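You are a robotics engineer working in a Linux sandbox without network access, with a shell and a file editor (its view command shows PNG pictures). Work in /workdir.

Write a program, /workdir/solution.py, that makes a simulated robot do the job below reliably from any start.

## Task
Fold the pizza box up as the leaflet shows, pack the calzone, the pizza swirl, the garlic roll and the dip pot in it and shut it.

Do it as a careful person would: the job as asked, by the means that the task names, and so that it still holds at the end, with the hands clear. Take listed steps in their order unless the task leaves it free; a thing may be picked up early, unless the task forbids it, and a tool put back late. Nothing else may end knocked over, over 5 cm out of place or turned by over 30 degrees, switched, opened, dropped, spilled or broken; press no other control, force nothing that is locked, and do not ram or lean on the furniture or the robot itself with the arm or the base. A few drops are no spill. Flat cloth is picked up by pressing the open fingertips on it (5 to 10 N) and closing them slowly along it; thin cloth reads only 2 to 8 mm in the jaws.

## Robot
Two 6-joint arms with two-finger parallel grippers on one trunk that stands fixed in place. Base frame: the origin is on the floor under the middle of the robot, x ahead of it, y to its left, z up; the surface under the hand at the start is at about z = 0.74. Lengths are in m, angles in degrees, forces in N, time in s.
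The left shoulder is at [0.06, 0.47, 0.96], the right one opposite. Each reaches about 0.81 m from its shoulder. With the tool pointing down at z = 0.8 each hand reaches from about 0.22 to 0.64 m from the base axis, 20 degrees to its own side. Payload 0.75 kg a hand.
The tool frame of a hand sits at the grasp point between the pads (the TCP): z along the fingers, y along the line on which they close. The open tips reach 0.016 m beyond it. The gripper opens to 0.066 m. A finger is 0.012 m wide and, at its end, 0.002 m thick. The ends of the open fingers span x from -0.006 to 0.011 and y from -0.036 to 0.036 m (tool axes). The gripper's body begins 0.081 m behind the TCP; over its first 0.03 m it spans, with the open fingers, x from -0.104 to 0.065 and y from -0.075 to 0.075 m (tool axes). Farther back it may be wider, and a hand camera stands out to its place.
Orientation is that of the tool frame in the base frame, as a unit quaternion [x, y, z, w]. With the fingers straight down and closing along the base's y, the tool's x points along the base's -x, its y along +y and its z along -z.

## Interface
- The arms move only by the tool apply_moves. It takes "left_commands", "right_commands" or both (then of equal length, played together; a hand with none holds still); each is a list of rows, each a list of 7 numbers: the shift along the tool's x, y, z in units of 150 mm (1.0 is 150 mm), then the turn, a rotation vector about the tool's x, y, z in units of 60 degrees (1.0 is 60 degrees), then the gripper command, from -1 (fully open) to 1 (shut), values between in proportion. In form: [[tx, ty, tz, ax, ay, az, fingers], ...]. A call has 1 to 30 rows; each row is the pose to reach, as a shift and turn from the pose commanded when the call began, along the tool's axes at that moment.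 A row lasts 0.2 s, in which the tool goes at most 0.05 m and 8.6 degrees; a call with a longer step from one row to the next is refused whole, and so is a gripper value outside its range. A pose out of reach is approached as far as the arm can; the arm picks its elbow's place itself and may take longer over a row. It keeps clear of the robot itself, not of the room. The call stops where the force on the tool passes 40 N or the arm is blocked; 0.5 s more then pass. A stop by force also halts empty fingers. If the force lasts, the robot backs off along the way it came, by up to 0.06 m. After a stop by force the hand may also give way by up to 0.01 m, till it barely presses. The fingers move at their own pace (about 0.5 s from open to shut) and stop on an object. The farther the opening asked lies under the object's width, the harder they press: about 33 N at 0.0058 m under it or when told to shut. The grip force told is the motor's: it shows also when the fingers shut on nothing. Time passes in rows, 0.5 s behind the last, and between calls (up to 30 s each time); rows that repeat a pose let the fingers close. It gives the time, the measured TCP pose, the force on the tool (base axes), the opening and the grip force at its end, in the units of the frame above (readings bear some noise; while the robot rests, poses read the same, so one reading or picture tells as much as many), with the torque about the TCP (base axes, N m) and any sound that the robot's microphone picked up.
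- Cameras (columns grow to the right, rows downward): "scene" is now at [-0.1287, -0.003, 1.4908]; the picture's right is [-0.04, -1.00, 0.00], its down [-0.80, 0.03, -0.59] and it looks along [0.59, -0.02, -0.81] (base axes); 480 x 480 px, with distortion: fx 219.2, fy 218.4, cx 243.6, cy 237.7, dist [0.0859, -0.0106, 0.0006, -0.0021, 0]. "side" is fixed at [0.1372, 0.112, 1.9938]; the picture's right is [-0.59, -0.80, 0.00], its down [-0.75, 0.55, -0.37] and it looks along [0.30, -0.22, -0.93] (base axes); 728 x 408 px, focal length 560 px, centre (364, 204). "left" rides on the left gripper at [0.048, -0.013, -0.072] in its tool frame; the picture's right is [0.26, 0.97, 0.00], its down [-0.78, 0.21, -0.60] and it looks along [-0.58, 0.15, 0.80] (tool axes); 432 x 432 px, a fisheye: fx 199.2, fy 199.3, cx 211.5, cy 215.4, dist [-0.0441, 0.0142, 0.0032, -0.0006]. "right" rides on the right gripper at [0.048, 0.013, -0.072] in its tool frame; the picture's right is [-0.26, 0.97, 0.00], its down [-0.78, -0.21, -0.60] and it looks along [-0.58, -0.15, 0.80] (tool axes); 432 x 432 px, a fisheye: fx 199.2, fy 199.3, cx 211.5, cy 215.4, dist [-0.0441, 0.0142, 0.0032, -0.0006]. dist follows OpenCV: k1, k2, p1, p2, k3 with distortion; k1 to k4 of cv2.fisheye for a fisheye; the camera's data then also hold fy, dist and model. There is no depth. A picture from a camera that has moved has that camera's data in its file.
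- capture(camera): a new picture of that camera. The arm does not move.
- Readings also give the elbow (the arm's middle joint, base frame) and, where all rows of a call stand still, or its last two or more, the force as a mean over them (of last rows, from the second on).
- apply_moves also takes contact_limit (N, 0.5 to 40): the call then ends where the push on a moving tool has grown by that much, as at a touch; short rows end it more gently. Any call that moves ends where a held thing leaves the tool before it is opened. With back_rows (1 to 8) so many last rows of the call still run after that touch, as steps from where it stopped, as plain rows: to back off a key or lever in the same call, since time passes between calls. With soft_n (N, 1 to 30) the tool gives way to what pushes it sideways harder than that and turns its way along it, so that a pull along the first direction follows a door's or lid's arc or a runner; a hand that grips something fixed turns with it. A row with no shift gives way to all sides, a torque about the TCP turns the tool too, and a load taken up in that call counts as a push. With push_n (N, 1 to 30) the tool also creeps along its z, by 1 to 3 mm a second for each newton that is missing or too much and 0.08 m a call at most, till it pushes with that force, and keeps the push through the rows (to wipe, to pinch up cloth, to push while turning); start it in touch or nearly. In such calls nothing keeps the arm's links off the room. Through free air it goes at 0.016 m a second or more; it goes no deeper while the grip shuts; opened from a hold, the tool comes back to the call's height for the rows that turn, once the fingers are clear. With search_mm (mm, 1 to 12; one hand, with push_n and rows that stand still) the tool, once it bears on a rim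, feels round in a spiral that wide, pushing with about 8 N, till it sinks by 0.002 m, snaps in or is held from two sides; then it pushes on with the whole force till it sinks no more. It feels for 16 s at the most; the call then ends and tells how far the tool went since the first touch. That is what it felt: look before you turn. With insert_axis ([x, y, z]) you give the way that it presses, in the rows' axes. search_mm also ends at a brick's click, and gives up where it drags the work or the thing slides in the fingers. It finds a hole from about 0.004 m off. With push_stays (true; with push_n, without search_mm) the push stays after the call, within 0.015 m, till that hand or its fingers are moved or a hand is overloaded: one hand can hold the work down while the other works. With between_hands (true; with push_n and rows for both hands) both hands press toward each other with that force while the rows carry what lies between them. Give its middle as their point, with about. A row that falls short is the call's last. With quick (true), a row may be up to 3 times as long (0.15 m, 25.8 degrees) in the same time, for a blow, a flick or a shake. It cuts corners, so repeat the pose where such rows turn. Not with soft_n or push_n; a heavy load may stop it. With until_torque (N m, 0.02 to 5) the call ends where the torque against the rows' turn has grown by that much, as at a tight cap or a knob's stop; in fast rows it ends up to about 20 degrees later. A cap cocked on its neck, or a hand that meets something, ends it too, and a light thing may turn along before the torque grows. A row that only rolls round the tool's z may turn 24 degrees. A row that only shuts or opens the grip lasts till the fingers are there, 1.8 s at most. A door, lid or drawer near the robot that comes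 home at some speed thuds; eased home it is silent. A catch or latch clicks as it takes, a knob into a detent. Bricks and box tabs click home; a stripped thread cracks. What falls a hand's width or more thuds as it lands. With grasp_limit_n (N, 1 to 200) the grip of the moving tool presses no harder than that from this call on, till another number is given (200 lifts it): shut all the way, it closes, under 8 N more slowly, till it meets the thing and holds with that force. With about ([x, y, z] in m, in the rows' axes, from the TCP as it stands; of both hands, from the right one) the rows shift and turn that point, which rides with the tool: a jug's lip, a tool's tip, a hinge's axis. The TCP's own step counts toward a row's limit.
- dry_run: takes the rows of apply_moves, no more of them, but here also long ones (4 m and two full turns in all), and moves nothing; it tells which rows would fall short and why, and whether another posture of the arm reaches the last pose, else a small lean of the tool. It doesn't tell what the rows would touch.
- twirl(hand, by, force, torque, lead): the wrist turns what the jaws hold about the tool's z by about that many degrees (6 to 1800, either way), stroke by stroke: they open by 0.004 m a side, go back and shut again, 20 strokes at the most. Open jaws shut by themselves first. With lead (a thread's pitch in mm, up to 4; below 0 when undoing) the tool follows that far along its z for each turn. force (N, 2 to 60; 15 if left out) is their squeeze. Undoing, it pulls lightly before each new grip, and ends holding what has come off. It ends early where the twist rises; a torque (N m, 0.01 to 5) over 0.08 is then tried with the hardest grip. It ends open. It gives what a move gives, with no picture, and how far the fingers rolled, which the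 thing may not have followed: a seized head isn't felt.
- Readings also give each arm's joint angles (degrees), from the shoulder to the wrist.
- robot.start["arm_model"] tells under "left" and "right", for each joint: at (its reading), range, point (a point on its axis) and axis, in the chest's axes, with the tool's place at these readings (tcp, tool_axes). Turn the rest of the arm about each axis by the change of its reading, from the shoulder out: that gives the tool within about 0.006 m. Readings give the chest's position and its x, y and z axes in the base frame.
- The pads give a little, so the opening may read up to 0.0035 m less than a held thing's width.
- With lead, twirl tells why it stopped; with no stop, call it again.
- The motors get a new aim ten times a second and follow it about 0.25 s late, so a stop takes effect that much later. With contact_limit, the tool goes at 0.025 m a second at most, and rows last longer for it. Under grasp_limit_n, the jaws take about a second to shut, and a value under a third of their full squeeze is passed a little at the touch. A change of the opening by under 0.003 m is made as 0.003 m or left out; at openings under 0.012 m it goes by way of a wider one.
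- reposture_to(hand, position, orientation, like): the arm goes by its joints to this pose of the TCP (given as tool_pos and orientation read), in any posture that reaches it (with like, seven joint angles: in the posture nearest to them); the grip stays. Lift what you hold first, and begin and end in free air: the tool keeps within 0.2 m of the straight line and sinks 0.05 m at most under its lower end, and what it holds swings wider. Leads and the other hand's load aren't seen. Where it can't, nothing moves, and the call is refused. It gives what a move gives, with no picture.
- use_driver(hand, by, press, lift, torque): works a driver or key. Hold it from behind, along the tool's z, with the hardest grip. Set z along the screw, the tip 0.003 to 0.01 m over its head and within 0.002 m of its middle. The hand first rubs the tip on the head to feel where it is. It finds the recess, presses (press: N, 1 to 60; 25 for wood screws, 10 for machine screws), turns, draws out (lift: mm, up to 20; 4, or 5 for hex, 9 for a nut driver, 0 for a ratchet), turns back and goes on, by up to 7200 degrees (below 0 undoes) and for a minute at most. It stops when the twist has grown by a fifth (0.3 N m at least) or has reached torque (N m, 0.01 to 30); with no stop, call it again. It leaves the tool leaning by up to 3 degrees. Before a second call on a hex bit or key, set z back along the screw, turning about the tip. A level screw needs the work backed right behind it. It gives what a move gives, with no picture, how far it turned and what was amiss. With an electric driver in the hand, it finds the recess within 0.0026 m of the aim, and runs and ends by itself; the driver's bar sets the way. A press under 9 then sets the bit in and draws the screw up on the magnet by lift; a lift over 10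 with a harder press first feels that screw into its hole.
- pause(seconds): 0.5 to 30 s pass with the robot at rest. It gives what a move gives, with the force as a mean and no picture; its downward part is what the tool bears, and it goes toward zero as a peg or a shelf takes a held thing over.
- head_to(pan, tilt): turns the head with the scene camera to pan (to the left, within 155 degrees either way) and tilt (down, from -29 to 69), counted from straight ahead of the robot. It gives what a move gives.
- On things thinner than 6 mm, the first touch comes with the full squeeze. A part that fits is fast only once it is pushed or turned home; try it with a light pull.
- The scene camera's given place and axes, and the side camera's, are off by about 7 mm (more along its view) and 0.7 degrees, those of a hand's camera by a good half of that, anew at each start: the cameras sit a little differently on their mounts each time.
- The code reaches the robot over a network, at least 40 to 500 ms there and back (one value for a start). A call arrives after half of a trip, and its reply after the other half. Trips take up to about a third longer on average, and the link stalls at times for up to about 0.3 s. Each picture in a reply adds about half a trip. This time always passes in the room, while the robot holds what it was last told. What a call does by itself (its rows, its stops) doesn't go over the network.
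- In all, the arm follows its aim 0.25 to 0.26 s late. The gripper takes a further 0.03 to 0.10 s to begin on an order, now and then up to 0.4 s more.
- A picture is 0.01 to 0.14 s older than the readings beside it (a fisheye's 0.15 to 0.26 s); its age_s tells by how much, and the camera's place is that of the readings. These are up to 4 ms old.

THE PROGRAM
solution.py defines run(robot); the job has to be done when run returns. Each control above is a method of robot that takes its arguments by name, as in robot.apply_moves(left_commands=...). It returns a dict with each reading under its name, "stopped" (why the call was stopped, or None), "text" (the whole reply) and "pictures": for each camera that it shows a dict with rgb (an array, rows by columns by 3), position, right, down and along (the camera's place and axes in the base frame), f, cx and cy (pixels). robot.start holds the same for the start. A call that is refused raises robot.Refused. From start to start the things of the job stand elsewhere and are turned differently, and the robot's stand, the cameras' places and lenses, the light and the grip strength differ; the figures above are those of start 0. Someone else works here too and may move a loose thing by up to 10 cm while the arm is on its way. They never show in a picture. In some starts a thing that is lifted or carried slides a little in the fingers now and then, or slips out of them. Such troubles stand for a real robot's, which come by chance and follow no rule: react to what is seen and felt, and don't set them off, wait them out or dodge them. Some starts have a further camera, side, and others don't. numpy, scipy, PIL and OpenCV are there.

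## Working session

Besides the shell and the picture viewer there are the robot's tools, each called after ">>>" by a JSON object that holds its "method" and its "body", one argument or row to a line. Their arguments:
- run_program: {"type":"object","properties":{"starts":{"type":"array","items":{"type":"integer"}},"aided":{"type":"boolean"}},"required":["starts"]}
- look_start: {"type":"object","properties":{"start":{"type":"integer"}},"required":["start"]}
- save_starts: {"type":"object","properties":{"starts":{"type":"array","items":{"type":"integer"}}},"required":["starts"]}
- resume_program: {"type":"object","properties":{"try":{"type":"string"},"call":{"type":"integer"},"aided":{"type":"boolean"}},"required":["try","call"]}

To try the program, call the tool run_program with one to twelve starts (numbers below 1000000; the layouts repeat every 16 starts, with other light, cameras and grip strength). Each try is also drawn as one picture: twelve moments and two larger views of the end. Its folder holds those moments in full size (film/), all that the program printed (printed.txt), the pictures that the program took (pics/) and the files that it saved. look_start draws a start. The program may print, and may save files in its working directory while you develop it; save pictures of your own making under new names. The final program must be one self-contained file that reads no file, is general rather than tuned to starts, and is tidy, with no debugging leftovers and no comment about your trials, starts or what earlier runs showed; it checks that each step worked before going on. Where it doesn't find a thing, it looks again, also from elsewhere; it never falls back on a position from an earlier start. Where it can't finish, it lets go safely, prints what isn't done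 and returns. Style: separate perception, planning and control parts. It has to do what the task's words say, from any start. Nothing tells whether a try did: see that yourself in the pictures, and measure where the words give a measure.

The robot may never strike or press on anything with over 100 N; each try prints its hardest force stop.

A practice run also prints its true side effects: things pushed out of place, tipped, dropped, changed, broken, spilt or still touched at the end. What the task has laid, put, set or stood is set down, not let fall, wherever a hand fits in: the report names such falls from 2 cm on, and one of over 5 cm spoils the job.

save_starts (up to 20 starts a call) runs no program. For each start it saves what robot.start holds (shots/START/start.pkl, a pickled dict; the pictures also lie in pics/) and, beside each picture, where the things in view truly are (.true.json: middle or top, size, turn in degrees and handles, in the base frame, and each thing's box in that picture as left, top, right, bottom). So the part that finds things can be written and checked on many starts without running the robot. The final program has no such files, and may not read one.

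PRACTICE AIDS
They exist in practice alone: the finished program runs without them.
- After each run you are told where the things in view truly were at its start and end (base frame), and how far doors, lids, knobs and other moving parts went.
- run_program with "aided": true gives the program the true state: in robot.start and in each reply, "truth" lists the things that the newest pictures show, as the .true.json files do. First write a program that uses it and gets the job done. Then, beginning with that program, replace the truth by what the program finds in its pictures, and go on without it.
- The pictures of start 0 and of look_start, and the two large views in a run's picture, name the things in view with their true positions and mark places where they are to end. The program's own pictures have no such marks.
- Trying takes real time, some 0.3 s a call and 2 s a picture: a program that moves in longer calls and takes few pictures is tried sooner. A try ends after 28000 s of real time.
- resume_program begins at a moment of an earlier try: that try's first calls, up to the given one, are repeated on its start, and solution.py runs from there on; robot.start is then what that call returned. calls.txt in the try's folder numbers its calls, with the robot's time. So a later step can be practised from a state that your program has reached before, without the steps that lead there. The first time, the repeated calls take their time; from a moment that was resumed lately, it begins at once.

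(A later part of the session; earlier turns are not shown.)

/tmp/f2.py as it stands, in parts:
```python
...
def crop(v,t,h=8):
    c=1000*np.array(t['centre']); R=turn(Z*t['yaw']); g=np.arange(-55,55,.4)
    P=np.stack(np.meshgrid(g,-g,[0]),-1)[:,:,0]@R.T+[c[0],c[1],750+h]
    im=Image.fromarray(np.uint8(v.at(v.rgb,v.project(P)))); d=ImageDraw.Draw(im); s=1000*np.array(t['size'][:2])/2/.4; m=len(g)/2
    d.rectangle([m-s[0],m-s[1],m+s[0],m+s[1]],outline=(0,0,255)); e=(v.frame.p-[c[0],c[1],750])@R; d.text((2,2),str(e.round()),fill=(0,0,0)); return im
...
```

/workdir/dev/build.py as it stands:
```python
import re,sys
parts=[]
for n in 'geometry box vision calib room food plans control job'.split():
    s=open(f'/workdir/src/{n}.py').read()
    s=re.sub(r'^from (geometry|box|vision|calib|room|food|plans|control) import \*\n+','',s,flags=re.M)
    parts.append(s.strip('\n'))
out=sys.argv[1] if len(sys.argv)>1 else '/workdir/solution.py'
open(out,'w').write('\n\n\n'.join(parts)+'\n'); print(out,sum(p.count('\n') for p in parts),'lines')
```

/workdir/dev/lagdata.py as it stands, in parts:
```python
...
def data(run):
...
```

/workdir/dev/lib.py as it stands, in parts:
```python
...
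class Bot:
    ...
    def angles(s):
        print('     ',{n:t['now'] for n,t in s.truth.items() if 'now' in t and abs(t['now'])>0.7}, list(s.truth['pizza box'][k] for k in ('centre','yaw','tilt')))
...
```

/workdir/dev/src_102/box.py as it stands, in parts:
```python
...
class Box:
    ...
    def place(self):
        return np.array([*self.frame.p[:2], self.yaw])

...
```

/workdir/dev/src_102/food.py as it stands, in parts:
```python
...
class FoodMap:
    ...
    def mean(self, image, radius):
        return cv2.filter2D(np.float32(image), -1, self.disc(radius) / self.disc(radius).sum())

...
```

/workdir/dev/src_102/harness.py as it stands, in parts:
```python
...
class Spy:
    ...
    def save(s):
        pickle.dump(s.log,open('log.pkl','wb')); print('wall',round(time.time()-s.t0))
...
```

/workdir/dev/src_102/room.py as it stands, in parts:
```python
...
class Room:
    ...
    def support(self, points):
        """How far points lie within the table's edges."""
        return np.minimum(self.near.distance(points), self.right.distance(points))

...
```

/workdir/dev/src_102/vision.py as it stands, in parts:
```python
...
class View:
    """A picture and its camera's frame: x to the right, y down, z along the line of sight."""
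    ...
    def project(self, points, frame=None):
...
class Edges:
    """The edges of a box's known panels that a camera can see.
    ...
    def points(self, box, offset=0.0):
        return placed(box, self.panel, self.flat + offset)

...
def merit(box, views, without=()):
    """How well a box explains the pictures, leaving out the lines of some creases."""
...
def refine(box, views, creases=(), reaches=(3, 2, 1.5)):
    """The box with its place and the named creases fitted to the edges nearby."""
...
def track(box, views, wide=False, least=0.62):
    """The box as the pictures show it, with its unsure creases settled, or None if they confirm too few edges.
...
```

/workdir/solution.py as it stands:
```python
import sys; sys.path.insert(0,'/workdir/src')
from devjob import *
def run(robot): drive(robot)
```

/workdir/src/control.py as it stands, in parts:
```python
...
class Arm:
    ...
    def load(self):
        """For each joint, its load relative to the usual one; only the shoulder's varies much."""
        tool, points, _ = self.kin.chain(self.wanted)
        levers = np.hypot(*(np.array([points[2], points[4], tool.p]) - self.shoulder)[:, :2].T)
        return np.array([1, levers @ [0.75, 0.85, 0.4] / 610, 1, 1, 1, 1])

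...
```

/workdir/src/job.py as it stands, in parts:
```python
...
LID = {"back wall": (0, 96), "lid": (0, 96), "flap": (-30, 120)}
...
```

>>> {"method": "run_program", "body": {
  "starts": [170,171,172,173,174,175,169,168],
  "aided": true
}}

```text
start 170: the program ran to its end; ended at 1854 s after 1038 calls; force stops 0; side effects: none; picture: runs/109_start170/film.png
truly, at the start (base frame, m): pizza box middle [0.366, -0.258, 0.741], turned -176.0 degrees; calzone middle [0.264, 0.057, 0.762], turned -87.0 degrees; pizza box inside top [0.366, -0.259, 0.743], turned -176.0 degrees; pizza swirl middle [0.344, 0.053, 0.76], turned -53.0 degrees; garlic roll middle [0.424, 0.05, 0.762], turned -93.0 degrees; dip pot middle [0.501, 0.046, 0.762], turned -83.0 degrees; cooling board middle [0.384, 0.052, 0.745], turned -93.0 degrees; folded class t-shirt middle [0.376, 0.273, 0.791], turned -90.0 degrees; pizza box back wall middle [0.374, -0.378, 0.741], turned to -0.0 degrees (shut 90.0, open 0.0); pizza box right side middle [0.251, -0.265, 0.741], turned to 0.0 degrees (shut 90.0, open 0.0); pizza box inner wall middle [0.355, -0.083, 0.741], turned to 0.0 degrees (shut 90.0, open 0.0); pizza box right back ear middle [0.258, -0.385, 0.741], turned to 0.0 degrees (shut 90.0, open 0.0); folded class t-shirt middle [0.378, 0.28, 0.771], turned -89.0 degrees; pizza box left side middle [0.482, -0.25, 0.741], turned to 0.0 degrees (shut 90.0, open 0.0); folded class t-shirt middle [0.366, 0.274, 0.75], turned -91.0 degrees; pizza box wall top middle [0.357, -0.11, 0.741], turned to -0.0 degrees (shut 90.0, open 0.0)
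truly, at the end (base frame, m): pizza box middle [0.31, -0.111, 0.741], turned -178.0 degrees; calzone middle [0.272, -0.087, 0.755], turned -85.0 degrees; pizza box inside top [0.31, -0.113, 0.743], turned -178.0 degrees; pizza swirl middle [0.345, -0.071, 0.753], turned -75.0 degrees; garlic roll middle [0.347, -0.141, 0.755], turned -117.0 degrees; dip pot middle [0.281, -0.166, 0.755], turned -112.0 degrees; folded class t-shirt middle [0.376, 0.273, 0.791], turned -90.0 degrees; folded class t-shirt middle [0.378, 0.28, 0.771], turned -89.0 degrees; folded class t-shirt middle [0.366, 0.274, 0.75], turned -91.0 degrees; pizza box leaflet middle [0.614, -0.323, 0.873], turned -85.0 degrees; pizza box back wall middle [0.314, -0.209, 0.766], turned to 87.9 degrees (shut 90.0, open 0.0); pizza box left back ear middle [0.378, -0.202, 0.766], turned to 90.0 degrees (shut 90.0, open 0.0); pizza box lid middle [0.31, -0.118, 0.789], turned to 92.1 degrees (shut 90.0, open 0.0)
truly, parts that move: pizza box back wall turns from 90 (shut) to 0 (open) degrees: -0 at the start, -0.9 to 90.5 on the way, 87.9 at the end; pizza box right side turns from 90 (shut) to 0 (open) degrees: 0 at the start, 0 to 148.5 on the way, 89.2 at the end; pizza box inner wall turns from 90 (shut) to 0 (open) degrees: 0 at the start, 0 to 104.5 on the way, 97.2 at the end; pizza box right back ear turns from 90 (shut) to 0 (open) degrees: 0 at the start, -30.1 to 165.3 on the way, 89.9 at the end; pizza box left side turns from 90 (shut) to 0 (open) degrees: 0 at the start, 0 to 148 on the way, 89.9 at the end; pizza box wall top turns from 90 (shut) to 0 (open) degrees: -0 at the start, -0.1 to 98.2 on the way, 81.9 at the end; pizza box left back ear turns from 90 (shut) to 0 (open) degrees: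 0 at the start, -28.1 to 162.1 on the way, 90 at the end; pizza box front wall turns from 90 (shut) to 0 (open) degrees: -0 at the start, -3.1 to 90.6 on the way, 89.5 at the end
1038 t1854 END shut the lid  | BW=88 nS=89 IW=97 nBE=90 fS=90 WT=82 fBE=90 FW=90 LID=92 nW=88 FL=88 fW=88 fFE=90 nFE=90 box 310 -111 741 yaw 2 tilt 0
wall 921

start 171: the program ran to its end; ended at 1864 s after 989 calls; force stops 0; side effects: none; picture: runs/109_start171/film.png
truly, at the start (base frame, m): pizza box middle [0.296, -0.194, 0.741], turned -160.0 degrees; calzone middle [0.294, 0.088, 0.762], turned -91.0 degrees; pizza box inside top [0.297, -0.196, 0.743], turned -160.0 degrees; pizza swirl middle [0.373, 0.078, 0.76], turned -57.0 degrees; garlic roll middle [0.452, 0.068, 0.762], turned -97.0 degrees; dip pot middle [0.53, 0.057, 0.762], turned -87.0 degrees; pizza box left side middle [0.405, -0.155, 0.741], turned to 0.0 degrees (shut 90.0, open 0.0); pizza box left back ear middle [0.445, -0.268, 0.741], turned to 0.0 degrees (shut 90.0, open 0.0); folded class t-shirt middle [0.376, 0.273, 0.791], turned -90.0 degrees; pizza box back wall middle [0.337, -0.308, 0.741], turned to -0.0 degrees (shut 90.0, open 0.0); cooling board middle [0.413, 0.073, 0.745], turned -97.0 degrees; folded class t-shirt middle [0.378, 0.28, 0.771], turned -89.0 degrees; pizza box left front ear middle [0.364, -0.04, 0.741], turned to -0.0 degrees (shut 90.0, open 0.0); folded class t-shirt middle [0.366, 0.274, 0.75], turned -91.0 degrees; pizza box leaflet middle [0.654, -0.308, 0.873], turned -77.0 degrees; pizza box left lid wing middle [0.477, -0.384, 0.741], turned to 0.0 degrees (shut 90.0, open 0.0)
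truly, at the end (base frame, m): pizza box middle [0.325, -0.103, 0.741], turned -178.0 degrees; calzone middle [0.29, -0.08, 0.755], turned -83.0 degrees; pizza box inside top [0.325, -0.105, 0.743], turned -178.0 degrees; pizza swirl middle [0.36, -0.063, 0.753], turned -85.0 degrees; garlic roll middle [0.361, -0.131, 0.755], turned -124.0 degrees; dip pot middle [0.295, -0.152, 0.755], turned -120.0 degrees; folded class t-shirt middle [0.376, 0.273, 0.791], turned -90.0 degrees; folded class t-shirt middle [0.378, 0.28, 0.771], turned -89.0 degrees; folded class t-shirt middle [0.366, 0.274, 0.75], turned -91.0 degrees; pizza box back wall middle [0.328, -0.2, 0.766], turned to 88.1 degrees (shut 90.0, open 0.0); pizza box right back ear middle [0.263, -0.198, 0.766], turned to 90.5 degrees (shut 90.0, open 0.0); pizza box left back ear middle [0.393, -0.194, 0.765], turned to 90.0 degrees (shut 90.0, open 0.0); pizza box leaflet middle [0.654, -0.308, 0.873], turned -77.0 degrees
truly, parts that move: pizza box left side turns from 90 (shut) to 0 (open) degrees: 0 at the start, 0 to 156.1 on the way, 90 at the end; pizza box left back ear turns from 90 (shut) to 0 (open) degrees: 0 at the start, -58.4 to 164.9 on the way, 90 at the end; pizza box back wall turns from 90 (shut) to 0 (open) degrees: -0 at the start, -0.5 to 90.5 on the way, 88.1 at the end; pizza box left front ear turns from 90 (shut) to 0 (open) degrees: -0 at the start, -57.9 to 163.2 on the way, 89.6 at the end; pizza box left lid wing turns from 90 (shut) to 0 (open) degrees: 0 at the start, 0 to 146.9 on the way, 87.8 at the end; pizza box front wall turns from 90 (shut) to 0 (open) degrees: -0 at the start, -2.6 to 90.7 on the way, 89.5 at the end; pizza box lid turns from 90 (shut) to 0 (open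) degrees: 0 at the start, -0.1 to 92.2 on the way, 92.2 at the end; pizza box wall top turns from 90 (shut) to 0 (open) degrees: -0 at the start, -0.1 to 98 on the way, 81 at the end
989 t1864 END shut the lid  | fS=90 fBE=90 BW=88 fFE=90 fW=88 FW=90 LID=92 WT=81 nS=89 nW=88 FL=88 nBE=90 IW=98 nFE=90 box 325 -103 741 yaw 2 tilt 0
wall 937

start 172: the program ran to its end; ended at 1788 s after 951 calls; force stops 0; side effects: none; picture: runs/109_start172/film.png
truly, at the start (base frame, m): pizza box middle [0.434, -0.255, 0.741], turned 166.0 degrees; calzone middle [0.354, 0.08, 0.762], turned -82.0 degrees; pizza box inside top [0.434, -0.257, 0.743], turned 166.0 degrees; pizza swirl middle [0.434, 0.082, 0.76], turned -48.0 degrees; garlic roll middle [0.514, 0.085, 0.762], turned -88.0 degrees; dip pot middle [0.592, 0.087, 0.762], turned -78.0 degrees; pizza box right side middle [0.322, -0.227, 0.741], turned to 0.0 degrees (shut 90.0, open 0.0); cooling board middle [0.474, 0.083, 0.745], turned -88.0 degrees; folded class t-shirt middle [0.476, 0.273, 0.791], turned -90.0 degrees; pizza box right front ear middle [0.352, -0.109, 0.741], turned to -0.0 degrees (shut 90.0, open 0.0); pizza box front wall middle [0.464, -0.138, 0.741], turned to -0.0 degrees (shut 90.0, open 0.0); folded class t-shirt middle [0.478, 0.28, 0.771], turned -89.0 degrees; pizza box wall top middle [0.47, -0.112, 0.741], turned to -0.0 degrees (shut 90.0, open 0.0); folded class t-shirt middle [0.466, 0.274, 0.75], turned -91.0 degrees; pizza box inner wall middle [0.477, -0.086, 0.741], turned to 0.0 degrees (shut 90.0, open 0.0); pizza box right back ear middle [0.293, -0.344, 0.741], turned to 0.0 degrees (shut 90.0, open 0.0)
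truly, at the end (base frame, m): pizza box middle [0.333, -0.101, 0.741], turned -170.0 degrees; calzone middle [0.292, -0.083, 0.755], turned -78.0 degrees; pizza box inside top [0.333, -0.103, 0.743], turned -170.0 degrees; pizza swirl middle [0.361, -0.055, 0.753], turned -72.0 degrees; garlic roll middle [0.374, -0.128, 0.755], turned -112.0 degrees; dip pot middle [0.313, -0.156, 0.755], turned -110.0 degrees; folded class t-shirt middle [0.476, 0.273, 0.791], turned -90.0 degrees; folded class t-shirt middle [0.478, 0.28, 0.771], turned -89.0 degrees; folded class t-shirt middle [0.466, 0.274, 0.75], turned -91.0 degrees; pizza box right back ear middle [0.285, -0.204, 0.766], turned to 90.0 degrees (shut 90.0, open 0.0); pizza box back wall middle [0.35, -0.197, 0.766], turned to 87.6 degrees (shut 90.0, open 0.0); pizza box left back ear middle [0.413, -0.182, 0.766], turned to 90.0 degrees (shut 90.0, open 0.0)
truly, parts that move: pizza box right side turns from 90 (shut) to 0 (open) degrees: 0 at the start, 0 to 157 on the way, 89.4 at the end; pizza box right front ear turns from 90 (shut) to 0 (open) degrees: -0 at the start, -61.2 to 161.8 on the way, 89.6 at the end; pizza box front wall turns from 90 (shut) to 0 (open) degrees: -0 at the start, -2.1 to 90.7 on the way, 89.4 at the end; pizza box wall top turns from 90 (shut) to 0 (open) degrees: -0 at the start, -0.1 to 98.4 on the way, 91.6 at the end; pizza box inner wall turns from 90 (shut) to 0 (open) degrees: 0 at the start, 0 to 109.4 on the way, 87.5 at the end; pizza box right back ear turns from 90 (shut) to 0 (open) degrees: 0 at the start, -61.6 to 164.2 on the way, 90 at the end; pizza box back wall turns from 90 (shut) to 0 (open) degrees: -0 at the start, -0.9 to 90.5 on the way, 87.6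 at the end; pizza box left side turns from 90 (shut) to 0 (open) degrees: 0 at the start, 0 to 149.4 on the way, 89.4 at the end
951 t1787 END shut the lid  | nS=89 nFE=90 FW=89 WT=92 IW=88 nBE=90 BW=88 fS=89 fFE=90 LID=93 nW=88 FL=87 fW=88 fBE=90 box 333 -101 741 yaw 10 tilt 0
wall 891

start 173: the program ran to its end; ended at 2307 s after 1146 calls; force stops 0; side effects: none; picture: runs/109_start173/film.png
truly, at the start (base frame, m): pizza box middle [0.322, -0.173, 0.741], turned 175.0 degrees; calzone middle [0.228, 0.151, 0.762], turned -81.0 degrees; pizza box inside top [0.322, -0.175, 0.743], turned 175.0 degrees; pizza swirl middle [0.307, 0.155, 0.76], turned -47.0 degrees; garlic roll middle [0.387, 0.16, 0.762], turned -87.0 degrees; dip pot middle [0.465, 0.165, 0.762], turned -77.0 degrees; pizza box front wall middle [0.333, -0.053, 0.741], turned to -0.0 degrees (shut 90.0, open 0.0); pizza box wall top middle [0.336, -0.025, 0.741], turned to -0.0 degrees (shut 90.0, open 0.0); pizza box inner wall middle [0.338, 0.001, 0.741], turned to 0.0 degrees (shut 90.0, open 0.0); cooling board middle [0.347, 0.158, 0.745], turned -87.0 degrees; pizza box left front ear middle [0.448, -0.062, 0.741], turned to -0.0 degrees (shut 90.0, open 0.0); folded class t-shirt middle [0.376, 0.373, 0.791], turned -90.0 degrees; pizza box left side middle [0.437, -0.184, 0.741], turned to 0.0 degrees (shut 90.0, open 0.0); pizza box right front ear middle [0.218, -0.04, 0.741], turned to -0.0 degrees (shut 90.0, open 0.0); pizza box right side middle [0.207, -0.162, 0.741], turned to 0.0 degrees (shut 90.0, open 0.0); folded class t-shirt middle [0.378, 0.38, 0.771], turned -89.0 degrees
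truly, at the end (base frame, m): pizza box middle [0.35, -0.061, 0.741], turned -174.0 degrees; calzone middle [0.304, -0.038, 0.755], turned -71.0 degrees; pizza box inside top [0.35, -0.063, 0.743], turned -174.0 degrees; pizza swirl middle [0.377, -0.019, 0.753], turned -68.0 degrees; garlic roll middle [0.388, -0.089, 0.755], turned -127.0 degrees; dip pot middle [0.327, -0.114, 0.755], turned -123.0 degrees; folded class t-shirt middle [0.376, 0.373, 0.791], turned -90.0 degrees; folded class t-shirt middle [0.378, 0.38, 0.771], turned -89.0 degrees; folded class t-shirt middle [0.366, 0.374, 0.75], turned -91.0 degrees; pizza box right back ear middle [0.296, -0.161, 0.766], turned to 90.3 degrees (shut 90.0, open 0.0); pizza box back wall middle [0.361, -0.158, 0.766], turned to 88.9 degrees (shut 90.0, open 0.0); pizza box leaflet middle [0.603, -0.211, 0.873], turned -89.0 degrees; cooling board middle [0.347, 0.157, 0.745], turned -87.0 degrees; pizza box left back ear middle [0.425, -0.147, 0.766], turned to 90.0 degrees (shut 90.0, open 0.0)
truly, parts that move: pizza box front wall turns from 90 (shut) to 0 (open) degrees: -0 at the start, -1.2 to 90.8 on the way, 89.4 at the end; pizza box wall top turns from 90 (shut) to 0 (open) degrees: -0 at the start, -0.2 to 98.3 on the way, 82.9 at the end; pizza box inner wall turns from 90 (shut) to 0 (open) degrees: 0 at the start, 0 to 105.7 on the way, 96.2 at the end; pizza box left front ear turns from 90 (shut) to 0 (open) degrees: -0 at the start, -18.3 to 161.1 on the way, 89.6 at the end; pizza box left side turns from 90 (shut) to 0 (open) degrees: 0 at the start, 0 to 144.2 on the way, 89.3 at the end; pizza box right front ear turns from 90 (shut) to 0 (open) degrees: -0 at the start, -25.5 to 162.7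 on the way, 89.6 at the end; pizza box right side turns from 90 (shut) to 0 (open) degrees: 0 at the start, 0 to 146.8 on the way, 89.2 at the end; pizza box lid flap turns from 90 (shut) to 0 (open) degrees: 0 at the start, -38.7 to 127.3 on the way, 88.6 at the end
1146 t2306 END shut the lid  | FW=89 WT=83 IW=96 fFE=90 fS=89 nFE=90 nS=89 FL=89 LID=91 fW=88 nW=88 BW=89 fBE=90 nBE=90 box 350 -61 741 yaw 6 tilt 0
wall 1111

start 174: the program ran to its end; ended at 2098 s after 1238 calls; force stops 1, the hardest at 40 N; side effects: none; picture: runs/109_start174/film.png
truly, at the start (base frame, m): pizza box middle [0.445, -0.104, 0.741], turned 144.0 degrees; calzone middle [0.39, 0.231, 0.762], turned -84.0 degrees; pizza box inside top [0.444, -0.105, 0.743], turned 144.0 degrees; pizza swirl middle [0.47, 0.231, 0.76], turned -50.0 degrees; garlic roll middle [0.55, 0.231, 0.762], turned -90.0 degrees; dip pot middle [0.628, 0.231, 0.762], turned -80.0 degrees; pizza box right side middle [0.351, -0.036, 0.741], turned to 0.0 degrees (shut 90.0, open 0.0); pizza box right back ear middle [0.282, -0.134, 0.741], turned to 0.0 degrees (shut 90.0, open 0.0); pizza box back wall middle [0.375, -0.202, 0.741], turned to -0.0 degrees (shut 90.0, open 0.0); pizza box right front ear middle [0.423, 0.063, 0.741], turned to -0.0 degrees (shut 90.0, open 0.0); pizza box front wall middle [0.516, -0.006, 0.741], turned to -0.0 degrees (shut 90.0, open 0.0); pizza box right lid wing middle [0.22, -0.237, 0.741], turned to 0.0 degrees (shut 90.0, open 0.0); pizza box wall top middle [0.532, 0.016, 0.741], turned to -0.0 degrees (shut 90.0, open 0.0); pizza box left side middle [0.539, -0.171, 0.741], turned to 0.0 degrees (shut 90.0, open 0.0); pizza box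 lid middle [0.308, -0.296, 0.741], turned to -0.0 degrees (shut 90.0, open 0.0); pizza box left back ear middle [0.469, -0.269, 0.741], turned to 0.0 degrees (shut 90.0, open 0.0)
truly, at the end (base frame, m): pizza box middle [0.381, -0.019, 0.741], turned -177.0 degrees; calzone middle [0.342, -0.001, 0.755], turned -86.0 degrees; pizza box inside top [0.381, -0.021, 0.743], turned -177.0 degrees; pizza swirl middle [0.415, 0.02, 0.753], turned -103.0 degrees; garlic roll middle [0.418, -0.052, 0.755], turned -135.0 degrees; dip pot middle [0.353, -0.074, 0.755], turned -129.0 degrees; folded class t-shirt middle [0.526, 0.423, 0.791], turned -90.0 degrees; folded class t-shirt middle [0.528, 0.43, 0.771], turned -89.0 degrees; folded class t-shirt middle [0.516, 0.424, 0.75], turned -91.0 degrees; cooling board middle [0.51, 0.231, 0.745], turned -90.0 degrees
truly, parts that move: pizza box right side turns from 90 (shut) to 0 (open) degrees: 0 at the start, 0 to 134.3 on the way, 89.2 at the end; pizza box right back ear turns from 90 (shut) to 0 (open) degrees: 0 at the start, -1.4 to 164 on the way, 89.5 at the end; pizza box back wall turns from 90 (shut) to 0 (open) degrees: -0 at the start, -2 to 90.5 on the way, 88 at the end; pizza box right front ear turns from 90 (shut) to 0 (open) degrees: -0 at the start, -7.1 to 162.1 on the way, 89.6 at the end; pizza box front wall turns from 90 (shut) to 0 (open) degrees: -0 at the start, -3.4 to 91 on the way, 89.4 at the end; pizza box right lid wing turns from 90 (shut) to 0 (open) degrees: 0 at the start, -0.5 to 143.8 on the way, 87.7 at the end; pizza box wall top turns from 90 (shut) to 0 (open) degrees: -0 at the start, -0.2 to 98.3 on the way, 90.7 at the end; pizza box left side turns from 90 (shut)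 to 0 (open) degrees: 0 at the start, 0 to 140 on the way, 89.2 at the end
FAIL shut the lid 1229 the box is not where it was approach
FAIL shut the lid 1237 the box is not where it was approach
1238 t2096 END shut the lid  | nS=89 nBE=90 BW=88 nFE=90 FW=89 nW=88 WT=91 fS=89 LID=92 fBE=90 FL=87 fW=88 IW=88 fFE=90 box 381 -19 741 yaw 3 tilt 0
wall 1043

start 175: the program ran to its end; ended at 2001 s after 1007 calls; force stops 0; side effects: none; picture: runs/109_start175/film.png
truly, at the start (base frame, m): pizza box middle [0.323, -0.243, 0.741], turned -180.0 degrees; calzone middle [0.253, 0.069, 0.762], turned -89.0 degrees; pizza box inside top [0.323, -0.244, 0.743], turned -180.0 degrees; pizza swirl middle [0.333, 0.062, 0.76], turned -55.0 degrees; garlic roll middle [0.412, 0.056, 0.762], turned -95.0 degrees; dip pot middle [0.49, 0.05, 0.762], turned -85.0 degrees; cooling board middle [0.372, 0.059, 0.745], turned -95.0 degrees; folded class t-shirt middle [0.376, 0.273, 0.791], turned -90.0 degrees; folded class t-shirt middle [0.378, 0.28, 0.771], turned -89.0 degrees; pizza box inner wall middle [0.322, -0.068, 0.741], turned to 0.0 degrees (shut 90.0, open 0.0); folded class t-shirt middle [0.366, 0.274, 0.75], turned -91.0 degrees; pizza box wall top middle [0.322, -0.095, 0.741], turned to -0.0 degrees (shut 90.0, open 0.0); pizza box front wall middle [0.322, -0.122, 0.741], turned to -0.0 degrees (shut 90.0, open 0.0); pizza box left side middle [0.438, -0.242, 0.741], turned to 0.0 degrees (shut 90.0, open 0.0); pizza box left front ear middle [0.438, -0.12, 0.741], turned to -0.0 degrees (shut 90.0, open 0.0); pizza box back wall middle [0.323, -0.364, 0.741], turned to -0.0 degrees (shut 90.0, open 0.0)
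truly, at the end (base frame, m): pizza box middle [0.319, -0.111, 0.741], turned -178.0 degrees; calzone middle [0.28, -0.091, 0.755], turned -85.0 degrees; pizza box inside top [0.319, -0.112, 0.743], turned -178.0 degrees; pizza swirl middle [0.354, -0.07, 0.753], turned -22.0 degrees; garlic roll middle [0.359, -0.144, 0.755], turned -136.0 degrees; dip pot middle [0.291, -0.16, 0.755], turned -114.0 degrees; folded class t-shirt middle [0.376, 0.273, 0.791], turned -90.0 degrees; folded class t-shirt middle [0.378, 0.28, 0.771], turned -89.0 degrees; folded class t-shirt middle [0.366, 0.274, 0.75], turned -91.0 degrees; pizza box back wall middle [0.322, -0.208, 0.766], turned to 87.6 degrees (shut 90.0, open 0.0); pizza box left back ear middle [0.387, -0.202, 0.766], turned to 90.1 degrees (shut 90.0, open 0.0); pizza box right back ear middle [0.257, -0.206, 0.766], turned to 90.4 degrees (shut 90.0, open 0.0); pizza box leaflet middle [0.636, -0.286, 0.873], turned -105.0 degrees; pizza box lid middle [0.319, -0.118, 0.789], turned to 92.7 degrees (shut 90.0, open 0.0)
truly, parts that move: pizza box inner wall turns from 90 (shut) to 0 (open) degrees: 0 at the start, 0 to 102.9 on the way, 87.6 at the end; pizza box wall top turns from 90 (shut) to 0 (open) degrees: -0 at the start, -0.1 to 97.8 on the way, 91.5 at the end; pizza box front wall turns from 90 (shut) to 0 (open) degrees: -0 at the start, -0.4 to 90.8 on the way, 89.4 at the end; pizza box left side turns from 90 (shut) to 0 (open) degrees: 0 at the start, 0 to 148.1 on the way, 89.5 at the end; pizza box left front ear turns from 90 (shut) to 0 (open) degrees: -0 at the start, -27.9 to 163.2 on the way, 89.6 at the end; pizza box back wall turns from 90 (shut) to 0 (open) degrees: -0 at the start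, -0.8 to 90.5 on the way, 87.6 at the end; pizza box right side turns from 90 (shut) to 0 (open) degrees: 0 at the start, 0 to 150.3 on the way, 89.4 at the end; pizza box left back ear turns from 90 (shut) to 0 (open) degrees: 0 at the start, -28.5 to 162.8 on the way, 90.1 at the end
1007 t2000 END shut the lid  | IW=88 WT=92 FW=89 fS=90 fFE=90 BW=88 nS=89 fBE=90 LID=93 fW=88 FL=87 nW=88 nBE=90 nFE=90 box 319 -111 741 yaw 2 tilt 0
wall 977

start 169: the program ran to its end; ended at 1766 s after 962 calls; force stops 0; side effects: none; picture: runs/109_start169/film.png
truly, at the start (base frame, m): pizza box middle [0.403, -0.21, 0.741], turned 172.0 degrees; calzone middle [0.349, 0.12, 0.762], turned -84.0 degrees; pizza box inside top [0.403, -0.211, 0.743], turned 172.0 degrees; pizza swirl middle [0.429, 0.12, 0.76], turned -50.0 degrees; garlic roll middle [0.509, 0.121, 0.762], turned -90.0 degrees; dip pot middle [0.587, 0.122, 0.762], turned -80.0 degrees; pizza box right front ear middle [0.307, -0.072, 0.741], turned to -0.0 degrees (shut 90.0, open 0.0); pizza box right side middle [0.289, -0.193, 0.741], turned to 0.0 degrees (shut 90.0, open 0.0); pizza box front wall middle [0.421, -0.09, 0.741], turned to -0.0 degrees (shut 90.0, open 0.0); pizza box wall top middle [0.425, -0.063, 0.741], turned to -0.0 degrees (shut 90.0, open 0.0); pizza box inner wall middle [0.429, -0.036, 0.741], turned to 0.0 degrees (shut 90.0, open 0.0); pizza box right back ear middle [0.272, -0.312, 0.741], turned to 0.0 degrees (shut 90.0, open 0.0); pizza box back wall middle [0.386, -0.329, 0.741], turned to -0.0 degrees (shut 90.0, open 0.0); pizza box left front ear middle [0.535, -0.105, 0.741], turned to -0.0 degrees (shut 90.0, open 0.0); pizza box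 left side middle [0.518, -0.226, 0.741], turned to 0.0 degrees (shut 90.0, open 0.0); pizza box left back ear middle [0.5, -0.345, 0.741], turned to 0.0 degrees (shut 90.0, open 0.0)
truly, at the end (base frame, m): pizza box middle [0.343, -0.08, 0.741], turned -176.0 degrees; calzone middle [0.302, -0.055, 0.755], turned -76.0 degrees; pizza box inside top [0.343, -0.082, 0.743], turned -176.0 degrees; pizza swirl middle [0.376, -0.039, 0.753], turned -83.0 degrees; garlic roll middle [0.382, -0.111, 0.755], turned -123.0 degrees; dip pot middle [0.315, -0.134, 0.755], turned -117.0 degrees; folded class t-shirt middle [0.426, 0.323, 0.791], turned -90.0 degrees; folded class t-shirt middle [0.428, 0.33, 0.771], turned -89.0 degrees; folded class t-shirt middle [0.416, 0.324, 0.75], turned -91.0 degrees; pizza box back wall middle [0.35, -0.177, 0.766], turned to 88.1 degrees (shut 90.0, open 0.0); pizza box left back ear middle [0.414, -0.169, 0.766], turned to 90.0 degrees (shut 90.0, open 0.0)
truly, parts that move: pizza box right front ear turns from 90 (shut) to 0 (open) degrees: -0 at the start, -56.6 to 161.5 on the way, 89.6 at the end; pizza box right side turns from 90 (shut) to 0 (open) degrees: 0 at the start, 0 to 155.6 on the way, 89.5 at the end; pizza box front wall turns from 90 (shut) to 0 (open) degrees: -0 at the start, -1.6 to 90.6 on the way, 89.4 at the end; pizza box wall top turns from 90 (shut) to 0 (open) degrees: -0 at the start, -0.1 to 98.3 on the way, 83.7 at the end; pizza box inner wall turns from 90 (shut) to 0 (open) degrees: 0 at the start, 0 to 109.5 on the way, 95.4 at the end; pizza box right back ear turns from 90 (shut) to 0 (open) degrees: 0 at the start, -57.1 to 161.4 on the way, 90 at the end; pizza box back wall turns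 from 90 (shut) to 0 (open) degrees: -0 at the start, -1 to 90.5 on the way, 88.1 at the end; pizza box left front ear turns from 90 (shut) to 0 (open) degrees: -0 at the start, -37.6 to 162.3 on the way, 89.6 at the end
962 t1765 END shut the lid  | nFE=90 nS=90 FW=89 WT=84 IW=95 nBE=90 BW=88 fFE=90 fS=90 fBE=90 LID=93 FL=87 nW=88 fW=88 box 343 -80 741 yaw 4 tilt 0
wall 908

start 168: the program ran to its end; ended at 1850 s after 1061 calls; force stops 0; side effects: none; picture: runs/109_start168/film.png
truly, at the start (base frame, m): pizza box middle [0.319, -0.23, 0.741], turned 171.0 degrees; calzone middle [0.284, 0.087, 0.762], turned -88.0 degrees; pizza box inside top [0.319, -0.232, 0.743], turned 171.0 degrees; pizza swirl middle [0.364, 0.082, 0.76], turned -54.0 degrees; garlic roll middle [0.444, 0.077, 0.762], turned -94.0 degrees; dip pot middle [0.522, 0.073, 0.762], turned -84.0 degrees; pizza box leaflet middle [0.599, -0.313, 0.873], turned -93.0 degrees; folded class t-shirt middle [0.376, 0.273, 0.791], turned -90.0 degrees; pizza box left back ear middle [0.413, -0.368, 0.741], turned to 0.0 degrees (shut 90.0, open 0.0); cooling board middle [0.404, 0.08, 0.745], turned -94.0 degrees; folded class t-shirt middle [0.378, 0.28, 0.771], turned -89.0 degrees; pizza box left side middle [0.433, -0.249, 0.741], turned to 0.0 degrees (shut 90.0, open 0.0); folded class t-shirt middle [0.366, 0.274, 0.75], turned -91.0 degrees; pizza box back wall middle [0.299, -0.349, 0.741], turned to -0.0 degrees (shut 90.0, open 0.0); pizza box left lid wing middle [0.384, -0.484, 0.741], turned to 0.0 degrees (shut 90.0, open 0.0); pizza box inner wall middle [0.347, -0.058, 0.741], turned to 0.0 degrees (shut 90.0, open 0.0)
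truly, at the end (base frame, m): pizza box middle [0.332, -0.1, 0.741], turned -171.0 degrees; calzone middle [0.288, -0.079, 0.755], turned -71.0 degrees; pizza box inside top [0.332, -0.102, 0.743], turned -171.0 degrees; pizza swirl middle [0.362, -0.059, 0.753], turned -73.0 degrees; garlic roll middle [0.372, -0.126, 0.755], turned -114.0 degrees; dip pot middle [0.31, -0.156, 0.755], turned -108.0 degrees; folded class t-shirt middle [0.376, 0.273, 0.791], turned -90.0 degrees; folded class t-shirt middle [0.378, 0.28, 0.771], turned -89.0 degrees; folded class t-shirt middle [0.366, 0.274, 0.75], turned -91.0 degrees; pizza box leaflet middle [0.602, -0.312, 0.873], turned -92.0 degrees; pizza box right back ear middle [0.282, -0.202, 0.766], turned to 90.0 degrees (shut 90.0, open 0.0); pizza box back wall middle [0.347, -0.196, 0.766], turned to 89.4 degrees (shut 90.0, open 0.0); pizza box left back ear middle [0.41, -0.183, 0.766], turned to 90.0 degrees (shut 90.0, open 0.0)
truly, parts that move: pizza box left back ear turns from 90 (shut) to 0 (open) degrees: 0 at the start, -32 to 161.1 on the way, 90 at the end; pizza box left side turns from 90 (shut) to 0 (open) degrees: 0 at the start, 0 to 148.9 on the way, 89.6 at the end; pizza box back wall turns from 90 (shut) to 0 (open) degrees: -0 at the start, -0.6 to 90.5 on the way, 89.4 at the end; pizza box left lid wing turns from 90 (shut) to 0 (open) degrees: 0 at the start, 0 to 144.6 on the way, 87.8 at the end; pizza box inner wall turns from 90 (shut) to 0 (open) degrees: 0 at the start, 0 to 109.4 on the way, 85.9 at the end; pizza box lid turns from 90 (shut) to 0 (open) degrees: 0 at the start, -5.3 to 90.9 on the way, 90.9 at the end; pizza box left front ear turns from 90 (shut) to 0 (open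) degrees: -0 at the start, -31.3 to 160.1 on the way, 89.6 at the end; pizza box front wall turns from 90 (shut) to 0 (open) degrees: -0 at the start, -4.8 to 90.6 on the way, 89.4 at the end
1061 t1850 END shut the lid  | fBE=90 fS=90 BW=89 fW=88 IW=86 LID=91 fFE=90 FW=89 nBE=90 FL=89 nW=88 WT=93 nFE=90 nS=90 box 332 -100 741 yaw 9 tilt 0
wall 954
```

```bash
cd /workdir; mkdir -p dev/src_109; cp src/*.py dev/src_109/; python dev/build.py dev/solution_109.py; cat > /tmp/sync.py <<'E'
import glob,sys,numpy as np
np.set_printoptions(precision=2,suppress=True,linewidth=200)
A=[]
for f in sorted(glob.glob(f'/workdir/runs/{sys.argv[1]}_*/sync.txt')):
    R=[l.split() for l in open(f)]
    ev=[(r[0],r[1][0],r[2],r[4],*[x for x in r[5:]]) for r in R[2:] if r[3]=='1' or r[4]=='1']
    print(f[-17:-9],len(R),len(ev)); 
    for e in ev[1:9]: print('    ',*e)
    A+=[list(map(float,r[5:])) for r in R if r[2]=='0']
A=np.array(A); print(A.mean(0),A.std(0),np.percentile(np.abs(A),99,axis=0))
E
python /tmp/sync.py 109; grep -H "FAIL\|STOP\|BAD\|short" runs/109_*/detail.txt | sed 's/runs.109_start//;s/.detail.txt//' | cut -c1-190
```

```text
dev/solution_109.py 2544 lines
start168 147 3
     234 r 1 0 -0.43 1.84 0.3 0.89 0.69 0.74
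     300 r 1 0 -0.05 0.25 0.02 0.72 0.19 -0.49
start169 134 1
start170 141 1
start171 137 1
start172 133 1
start173 153 3
     612 l 1 0 1.07 0.72 -0.62 -0.0 0.61 1.08
     1023 l 0 0 -0.35 0.02 -0.09 1.39 -0.22 -1.8
start174 165 3
     71 r 0 0 -0.53 1.1 -2.44 -0.12 1.16 -0.27
     99 r 1 0 0.46 1.48 -0.03 -0.48 0.28 0.45
start175 142 1
[-0.01 -0.12  0.03  0.02 -0.04  0.01] [0.22 0.25 0.37 0.23 0.26 0.31] [0.86 0.84 1.19 0.8  0.76 0.9 ]
168:828 t1514 look 1 at [ 356.  -168.    16.8] moved [ 6.1 -1.1 -1. ] err [-5.9 -1.   1. ] BW 39(-17) LID 4(+24) FL 76(-18) BAD
169:962 t1765 look 1 at [343. -80.   4.] moved [ 2.8 -0.4 -0.3] err [-1.1 -5.4 -0. ] BW 88(+7) LID 93(-5) FL 87(-20) BAD
170:790 t1440 look 1 at [ 324.  -176.    10.7] moved [-1.2 12.6  0.2] err [  1.3 -17.2  -0.4] BAD
170:1038 t1854 look 1 at [ 310. -111.    2.] moved [ 1.   4.8 -0.2] err [ 5.4  7.1 -1.6] BW 88(+4) LID 92(+1) FL 88(-26) BAD
171:989 t1864 look 1 at [ 325. -103.    2.] moved [ 5.7 -0.9 -0.6] err [-2.7 -3.8  0.9] BW 88(+7) LID 92(+1) FL 88(-25) BAD
172:951 t1787 look 1 at [ 333. -101.   10.] moved [ 5.1  2.7 -0.2] err [-12.3  -6.9   0.4] BW 88(+7) LID 93(-13) FL 87(+5) BAD
173:589 STOP stopped in row 2 (left hand): the held thing left the tool; the commanded pose is now the measured one
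173:619 t1251 look 2 at [395.  -97.   -4.7] moved [7.5 4.  1.4] err [-2.6  2.3  0.1] FW 90(+7) WT 79(-75) IW 100(-96) BAD
173:1146 t2306 look 1 at [350. -61.   6.] moved [ 0.4  0.8 -0.1] err [-0.4 -6.4  0.7] BW 89(+6) LID 91(-5) FL 89(-18) BAD
174:96 STOP stopped in row 2 (right hand): the force on the tool passed its limit at 40 N (the readings are from after the
174:1222 t2069 look 1 at [381. -19.   3.] moved [-0.9  4.1  1.3] err [-10.2 -12.7  -0.4] BW 88(-9) LID 92(-73) FL 87(-35) BAD
174:1229 t2082 FAIL shut the lid the box is not where it was ['shut', 'close_lid', 'approach'] nS=89 nBE=90 BW=88 nFE=90 FW=89 nW=88 WT=91 fS=89 LID=92 fBE=90 FL=87 fW=88 IW=88 fFE=90 box 38
174:1230 t2082 look 1 at [381. -19.   3.] moved [10.4 12.8  0.6] err [-10.3 -13.   -0.4] BW 88(-7) LID 92(-76) FL 87(-35) BAD
174:1237 t2096 FAIL shut the lid the box is not where it was ['shut', 'close_lid', 'approach'] nS=89 nBE=90 BW=88 nFE=90 FW=89 nW=88 WT=91 fS=89 LID=92 fBE=90 FL=87 fW=88 IW=88 fFE=90 box 38
174:1238 t2096 look 1 at [381. -19.   3.] moved [ 9.8 12.8  0.1] err [-10.6 -13.2  -0.1] BW 88(+8) LID 92(-6) FL 87(-27) BAD
```

```bash
cd /workdir; awk '$1>=500 && $1<=720' runs/109_start173/detail.txt | cut -c1-210; echo; awk '$1>=40 && $1<=130' runs/109_start174/detail.txt | cut -c1-170; echo;  awk '$1>=770 && $1<=830' runs/109_start170/detail.txt | cut -c1-170; grep -h "done" runs/109_start174/detail.txt | tr '\n' ';'
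```

```text
512 t1030 look 1 at [ 383.  -214.    -4.4] moved [ 3.  -1.  -0.4] err [-3.4  0.7  0.3] 
525 t1050 look 1 at [ 382. -215.   -4.] moved [ 2.4 -1.7  0.1] err [-1.7 -1.1 -0.2] 
551 t1106 look 2 at [ 381.  -214.    -3.5] moved [0.7 2.1 0.7] err [-2.8  0.6  0.3] FW 50(-8) WT 1(+8) IW 1(+8) 
554 t1114 look 1 at [ 381.  -214.    -3.5] moved [ 2.8 -0.6 -0.3] err [-2.2  0.6  0. ] 
567 t1135 look 1 at [ 389. -100.   -6.] moved [2. 0. 0.] err [-1.5 -1.  -0.1] 
589 STOP stopped in row 2 (left hand): the held thing left the tool; the commanded pose is now the measured one
619 t1251 look 2 at [395.  -97.   -4.7] moved [7.5 4.  1.4] err [-2.6  2.3  0.1] FW 90(+7) WT 79(-75) IW 100(-96) BAD
622 t1259 look 1 at [395.  -97.   -4.7] moved [ 2.6 -2.3 -0.1] err [-3.3  0.5  0.1] 
636 t1280 look 1 at [394. -99.  -5.] moved [ 2.3 -2.5 -0.3] err [-1.2 -3.4 -0.2] 
650 TEXT heard: click, click
671 t1348 FW=89 WT=83 IW=96 fFE=90 fS=89 nFE=90 nS=89 fBE=84 nBE=84 box 396 -99 742 yaw -4 tilt 0
671 t1348 done lock the front wall
675 t1356 look 1 at [396. -99.  -4.] moved [3.2 3.4 1.2] err [-2.  -0.2 -0.3] 
675 t1356 station Prise [394.  -99.2  -4.3] -> [347. -40.   0.]
678 t1363 look 1 at [396.  -99.   -4.4] moved [ 2.   0.2 -0.1] err [-3.4 -0.7 -0. ] 
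694 t1390 look 1 at [351. -37.   0.] moved [4. 3. 0.] err [-1.5 -0.4  0.2] 

69 t112  box 445 -104 741 yaw -36 tilt 0
69 t112 done survey the table
74 t120 look 1 at [ 445.  -104.   -35.5] moved [0.7 6.  0.7] err [-1.  -5.5 -0.7] 
96 STOP stopped in row 2 (right hand): the force on the tool passed its limit at 40 N (the readings are from after the
98 t150 lever from 74 fS 0>24>8 d -3 4 0
105 t165 look 2 at [ 442.  -100.   -35.2] moved [-2.   9.5  1. ] err [-0.9 -6.2 -0.5] fS 8(+1) 
108 t168 look 1 at [ 442.  -100.   -35.2] moved [0.9 6.2 0.5] err [-0.7 -5.5 -0.4] 

773 t1378 look 1 at [ 326.  -177.    11.6] moved [-4.   3.7  1.2] err [ 0.7 -2.  -1.5] 
787 t1432 look 1 at [ 324.  -176.    10.7] moved [-2.7  3.   0.6] err [  1.2 -12.6  -0.2] BW 36(+11) LID 15(-11) fW 86(-2) 
787 t1432 BW=36 nS=89 IW=97 nBE=90 fS=90 WT=82 fBE=90 FW=90 LID=15 FL=-2 fW=86 fFE=90 nFE=90 box 324 -176 741 yaw 11 tilt 0
787 t1432 done turn in the far wing
790 t1440 look 1 at [ 324.  -176.    10.7] moved [-1.2 12.6  0.2] err [  1.3 -17.2  -0.4] BAD
804 t1494 look 1 at [ 325.  -176.    10.7] moved [-0.3 17.2  0.4] err [-1.5 -3.7 -0.4] BW 36(+1) LID 15(-1) nW 88(+1) 
804 t1494 BW=36 nS=89 IW=97 nBE=90 fS=90 WT=82 fBE=90 FW=90 LID=15 nW=88 FL=-7 fW=86 fFE=90 nFE=90 box 325 -176 741 yaw 11 tilt 0
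804 t1494 done turn in the near wing
807 t1501 look 1 at [ 325.  -176.    10.7] moved [1.5 3.7 0.4] err [-0.9 -6.2  0.1] 
823 t1540 look 1 at [ 325.  -177.    10.7] moved [ 0.9  5.2 -0.1] err [-1.1 -3.5 -0.4] BW 37(-2) LID 18(+3) FL 75(-2) 
825 t1544 BW=37 nS=89 IW=97 nBE=90 fS=90 WT=82 fBE=90 FW=90 LID=18 nW=88 FL=75 fW=86 fFE=90 nFE=90 box 325 -177 741 yaw 11 tilt 0
825 t1544 done turn in the flap
825 t1544 station Packing [ 323.9 -180.5   10.3] -> [ 313. -113.    2.]
829 t1555 look 1 at [ 325. -177.   11.] moved [1.1 3.5 0.7] err [-0.6 -2.2 -0.7] 
69 t112 done survey the table;294 t490 done fold up the far side;505 t836 done fold up the near side;545 t908 done turn in the near back ear;564 t945 done turn in the far back ear;583 t985 done turn in the near front ear;626 t1061 done turn in the far front ear;741 t1251 done lock the front wall;932 t1550 done raise the lid;977 t1658 done turn in the far wing;995 t1721 done turn in the near wing;1015 t1769 done turn in the flap;1067 t1854 done pack the calzone;1098 t1896 done pack the pizza swirl;1131 t1940 done pack the garlic roll;1164 t1986 done pack the dip pot;1238 t2096 done shut the lid;
```

```bash
cd /workdir; cat > /tmp/lk.py <<'E'
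import sys,pickle; sys.path.insert(0,'/workdir/src')
from devjob import *
from PIL import Image, ImageDraw
def records(run,kind='look'):
    f=open(f'/workdir/runs/{run}/data.pkl','rb')
    while True:
        try: d=pickle.load(f)
        except EOFError: return
        if d[0]==kind: yield d
def draw(v,boxes,zoom=3,crop=True):
    im=Image.fromarray(np.uint8(v.rgb)).resize((v.rgb.shape[1]*zoom,v.rgb.shape[0]*zoom),Image.BICUBIC); d=ImageDraw.Draw(im); P=[]
    for b,c in zip(boxes,('red','blue','green')):
        e=Edges(b,v); px=v.project(e.points(b)); P.append(px)
        for x,y in (px+.5)*zoom: d.ellipse([x-1,y-1,x+1,y+1],fill=c)
    if crop and P:
        P=np.vstack(P); lo=(P.min(0)-12).clip(0)*zoom; hi=np.minimum(P.max(0)+12,v.rgb.shape[1::-1])*zoom; im=im.crop([*lo.astype(int),*hi.astype(int)])
    return im
def sheet(ims,path='/tmp/o.png',cols=3):
    w=max(i.width for i in ims); h=max(i.height for i in ims); o=Image.new('RGB',(w*min(cols,len(ims)),h*((len(ims)+cols-1)//cols)))
    for k,i in enumerate(ims): o.paste(i,(w*(k%cols),h*(k//cols)))
    o.save(path)
def show(b): return f"{b.place.round(1)} BW {b.angles['back wall']:.0f} LID {b.angles['lid']:.0f} FL {b.angles['flap']:.0f}"
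E
cat > /tmp/t10.py <<'E'
exec(open('/tmp/lk.py').read())
ims=[]
for d in records('109_start174'):
    if d[1]==1222:
        V=[View(*v) for v in d[2]]; c=track(d[3],V); t=d[4]
        print(show(c),merit(c,V),support(c,V),'true',show(t),merit(t,V),support(t,V)); r=refine(t,V); print(show(r),merit(r,V),support(r,V))
        ims+=[draw(V[0],[c],5),draw(V[0],[r],5)]
sheet(ims)
E
python /tmp/t10.py
```

```text
[370.8 -31.7   2.6] BW 79 LID 20 FL 52 50.41143021461767 (449, np.float64(0.6681514476614699)) true [381. -19.   3.] BW 88 LID 92 FL 87 42.46408180033509 (192, np.float64(0.9322916666666666))
[377.4 -24.2   0.1] BW 88 LID 92 FL 87 49.3241811179242 (189, np.float64(0.9735449735449735))
```

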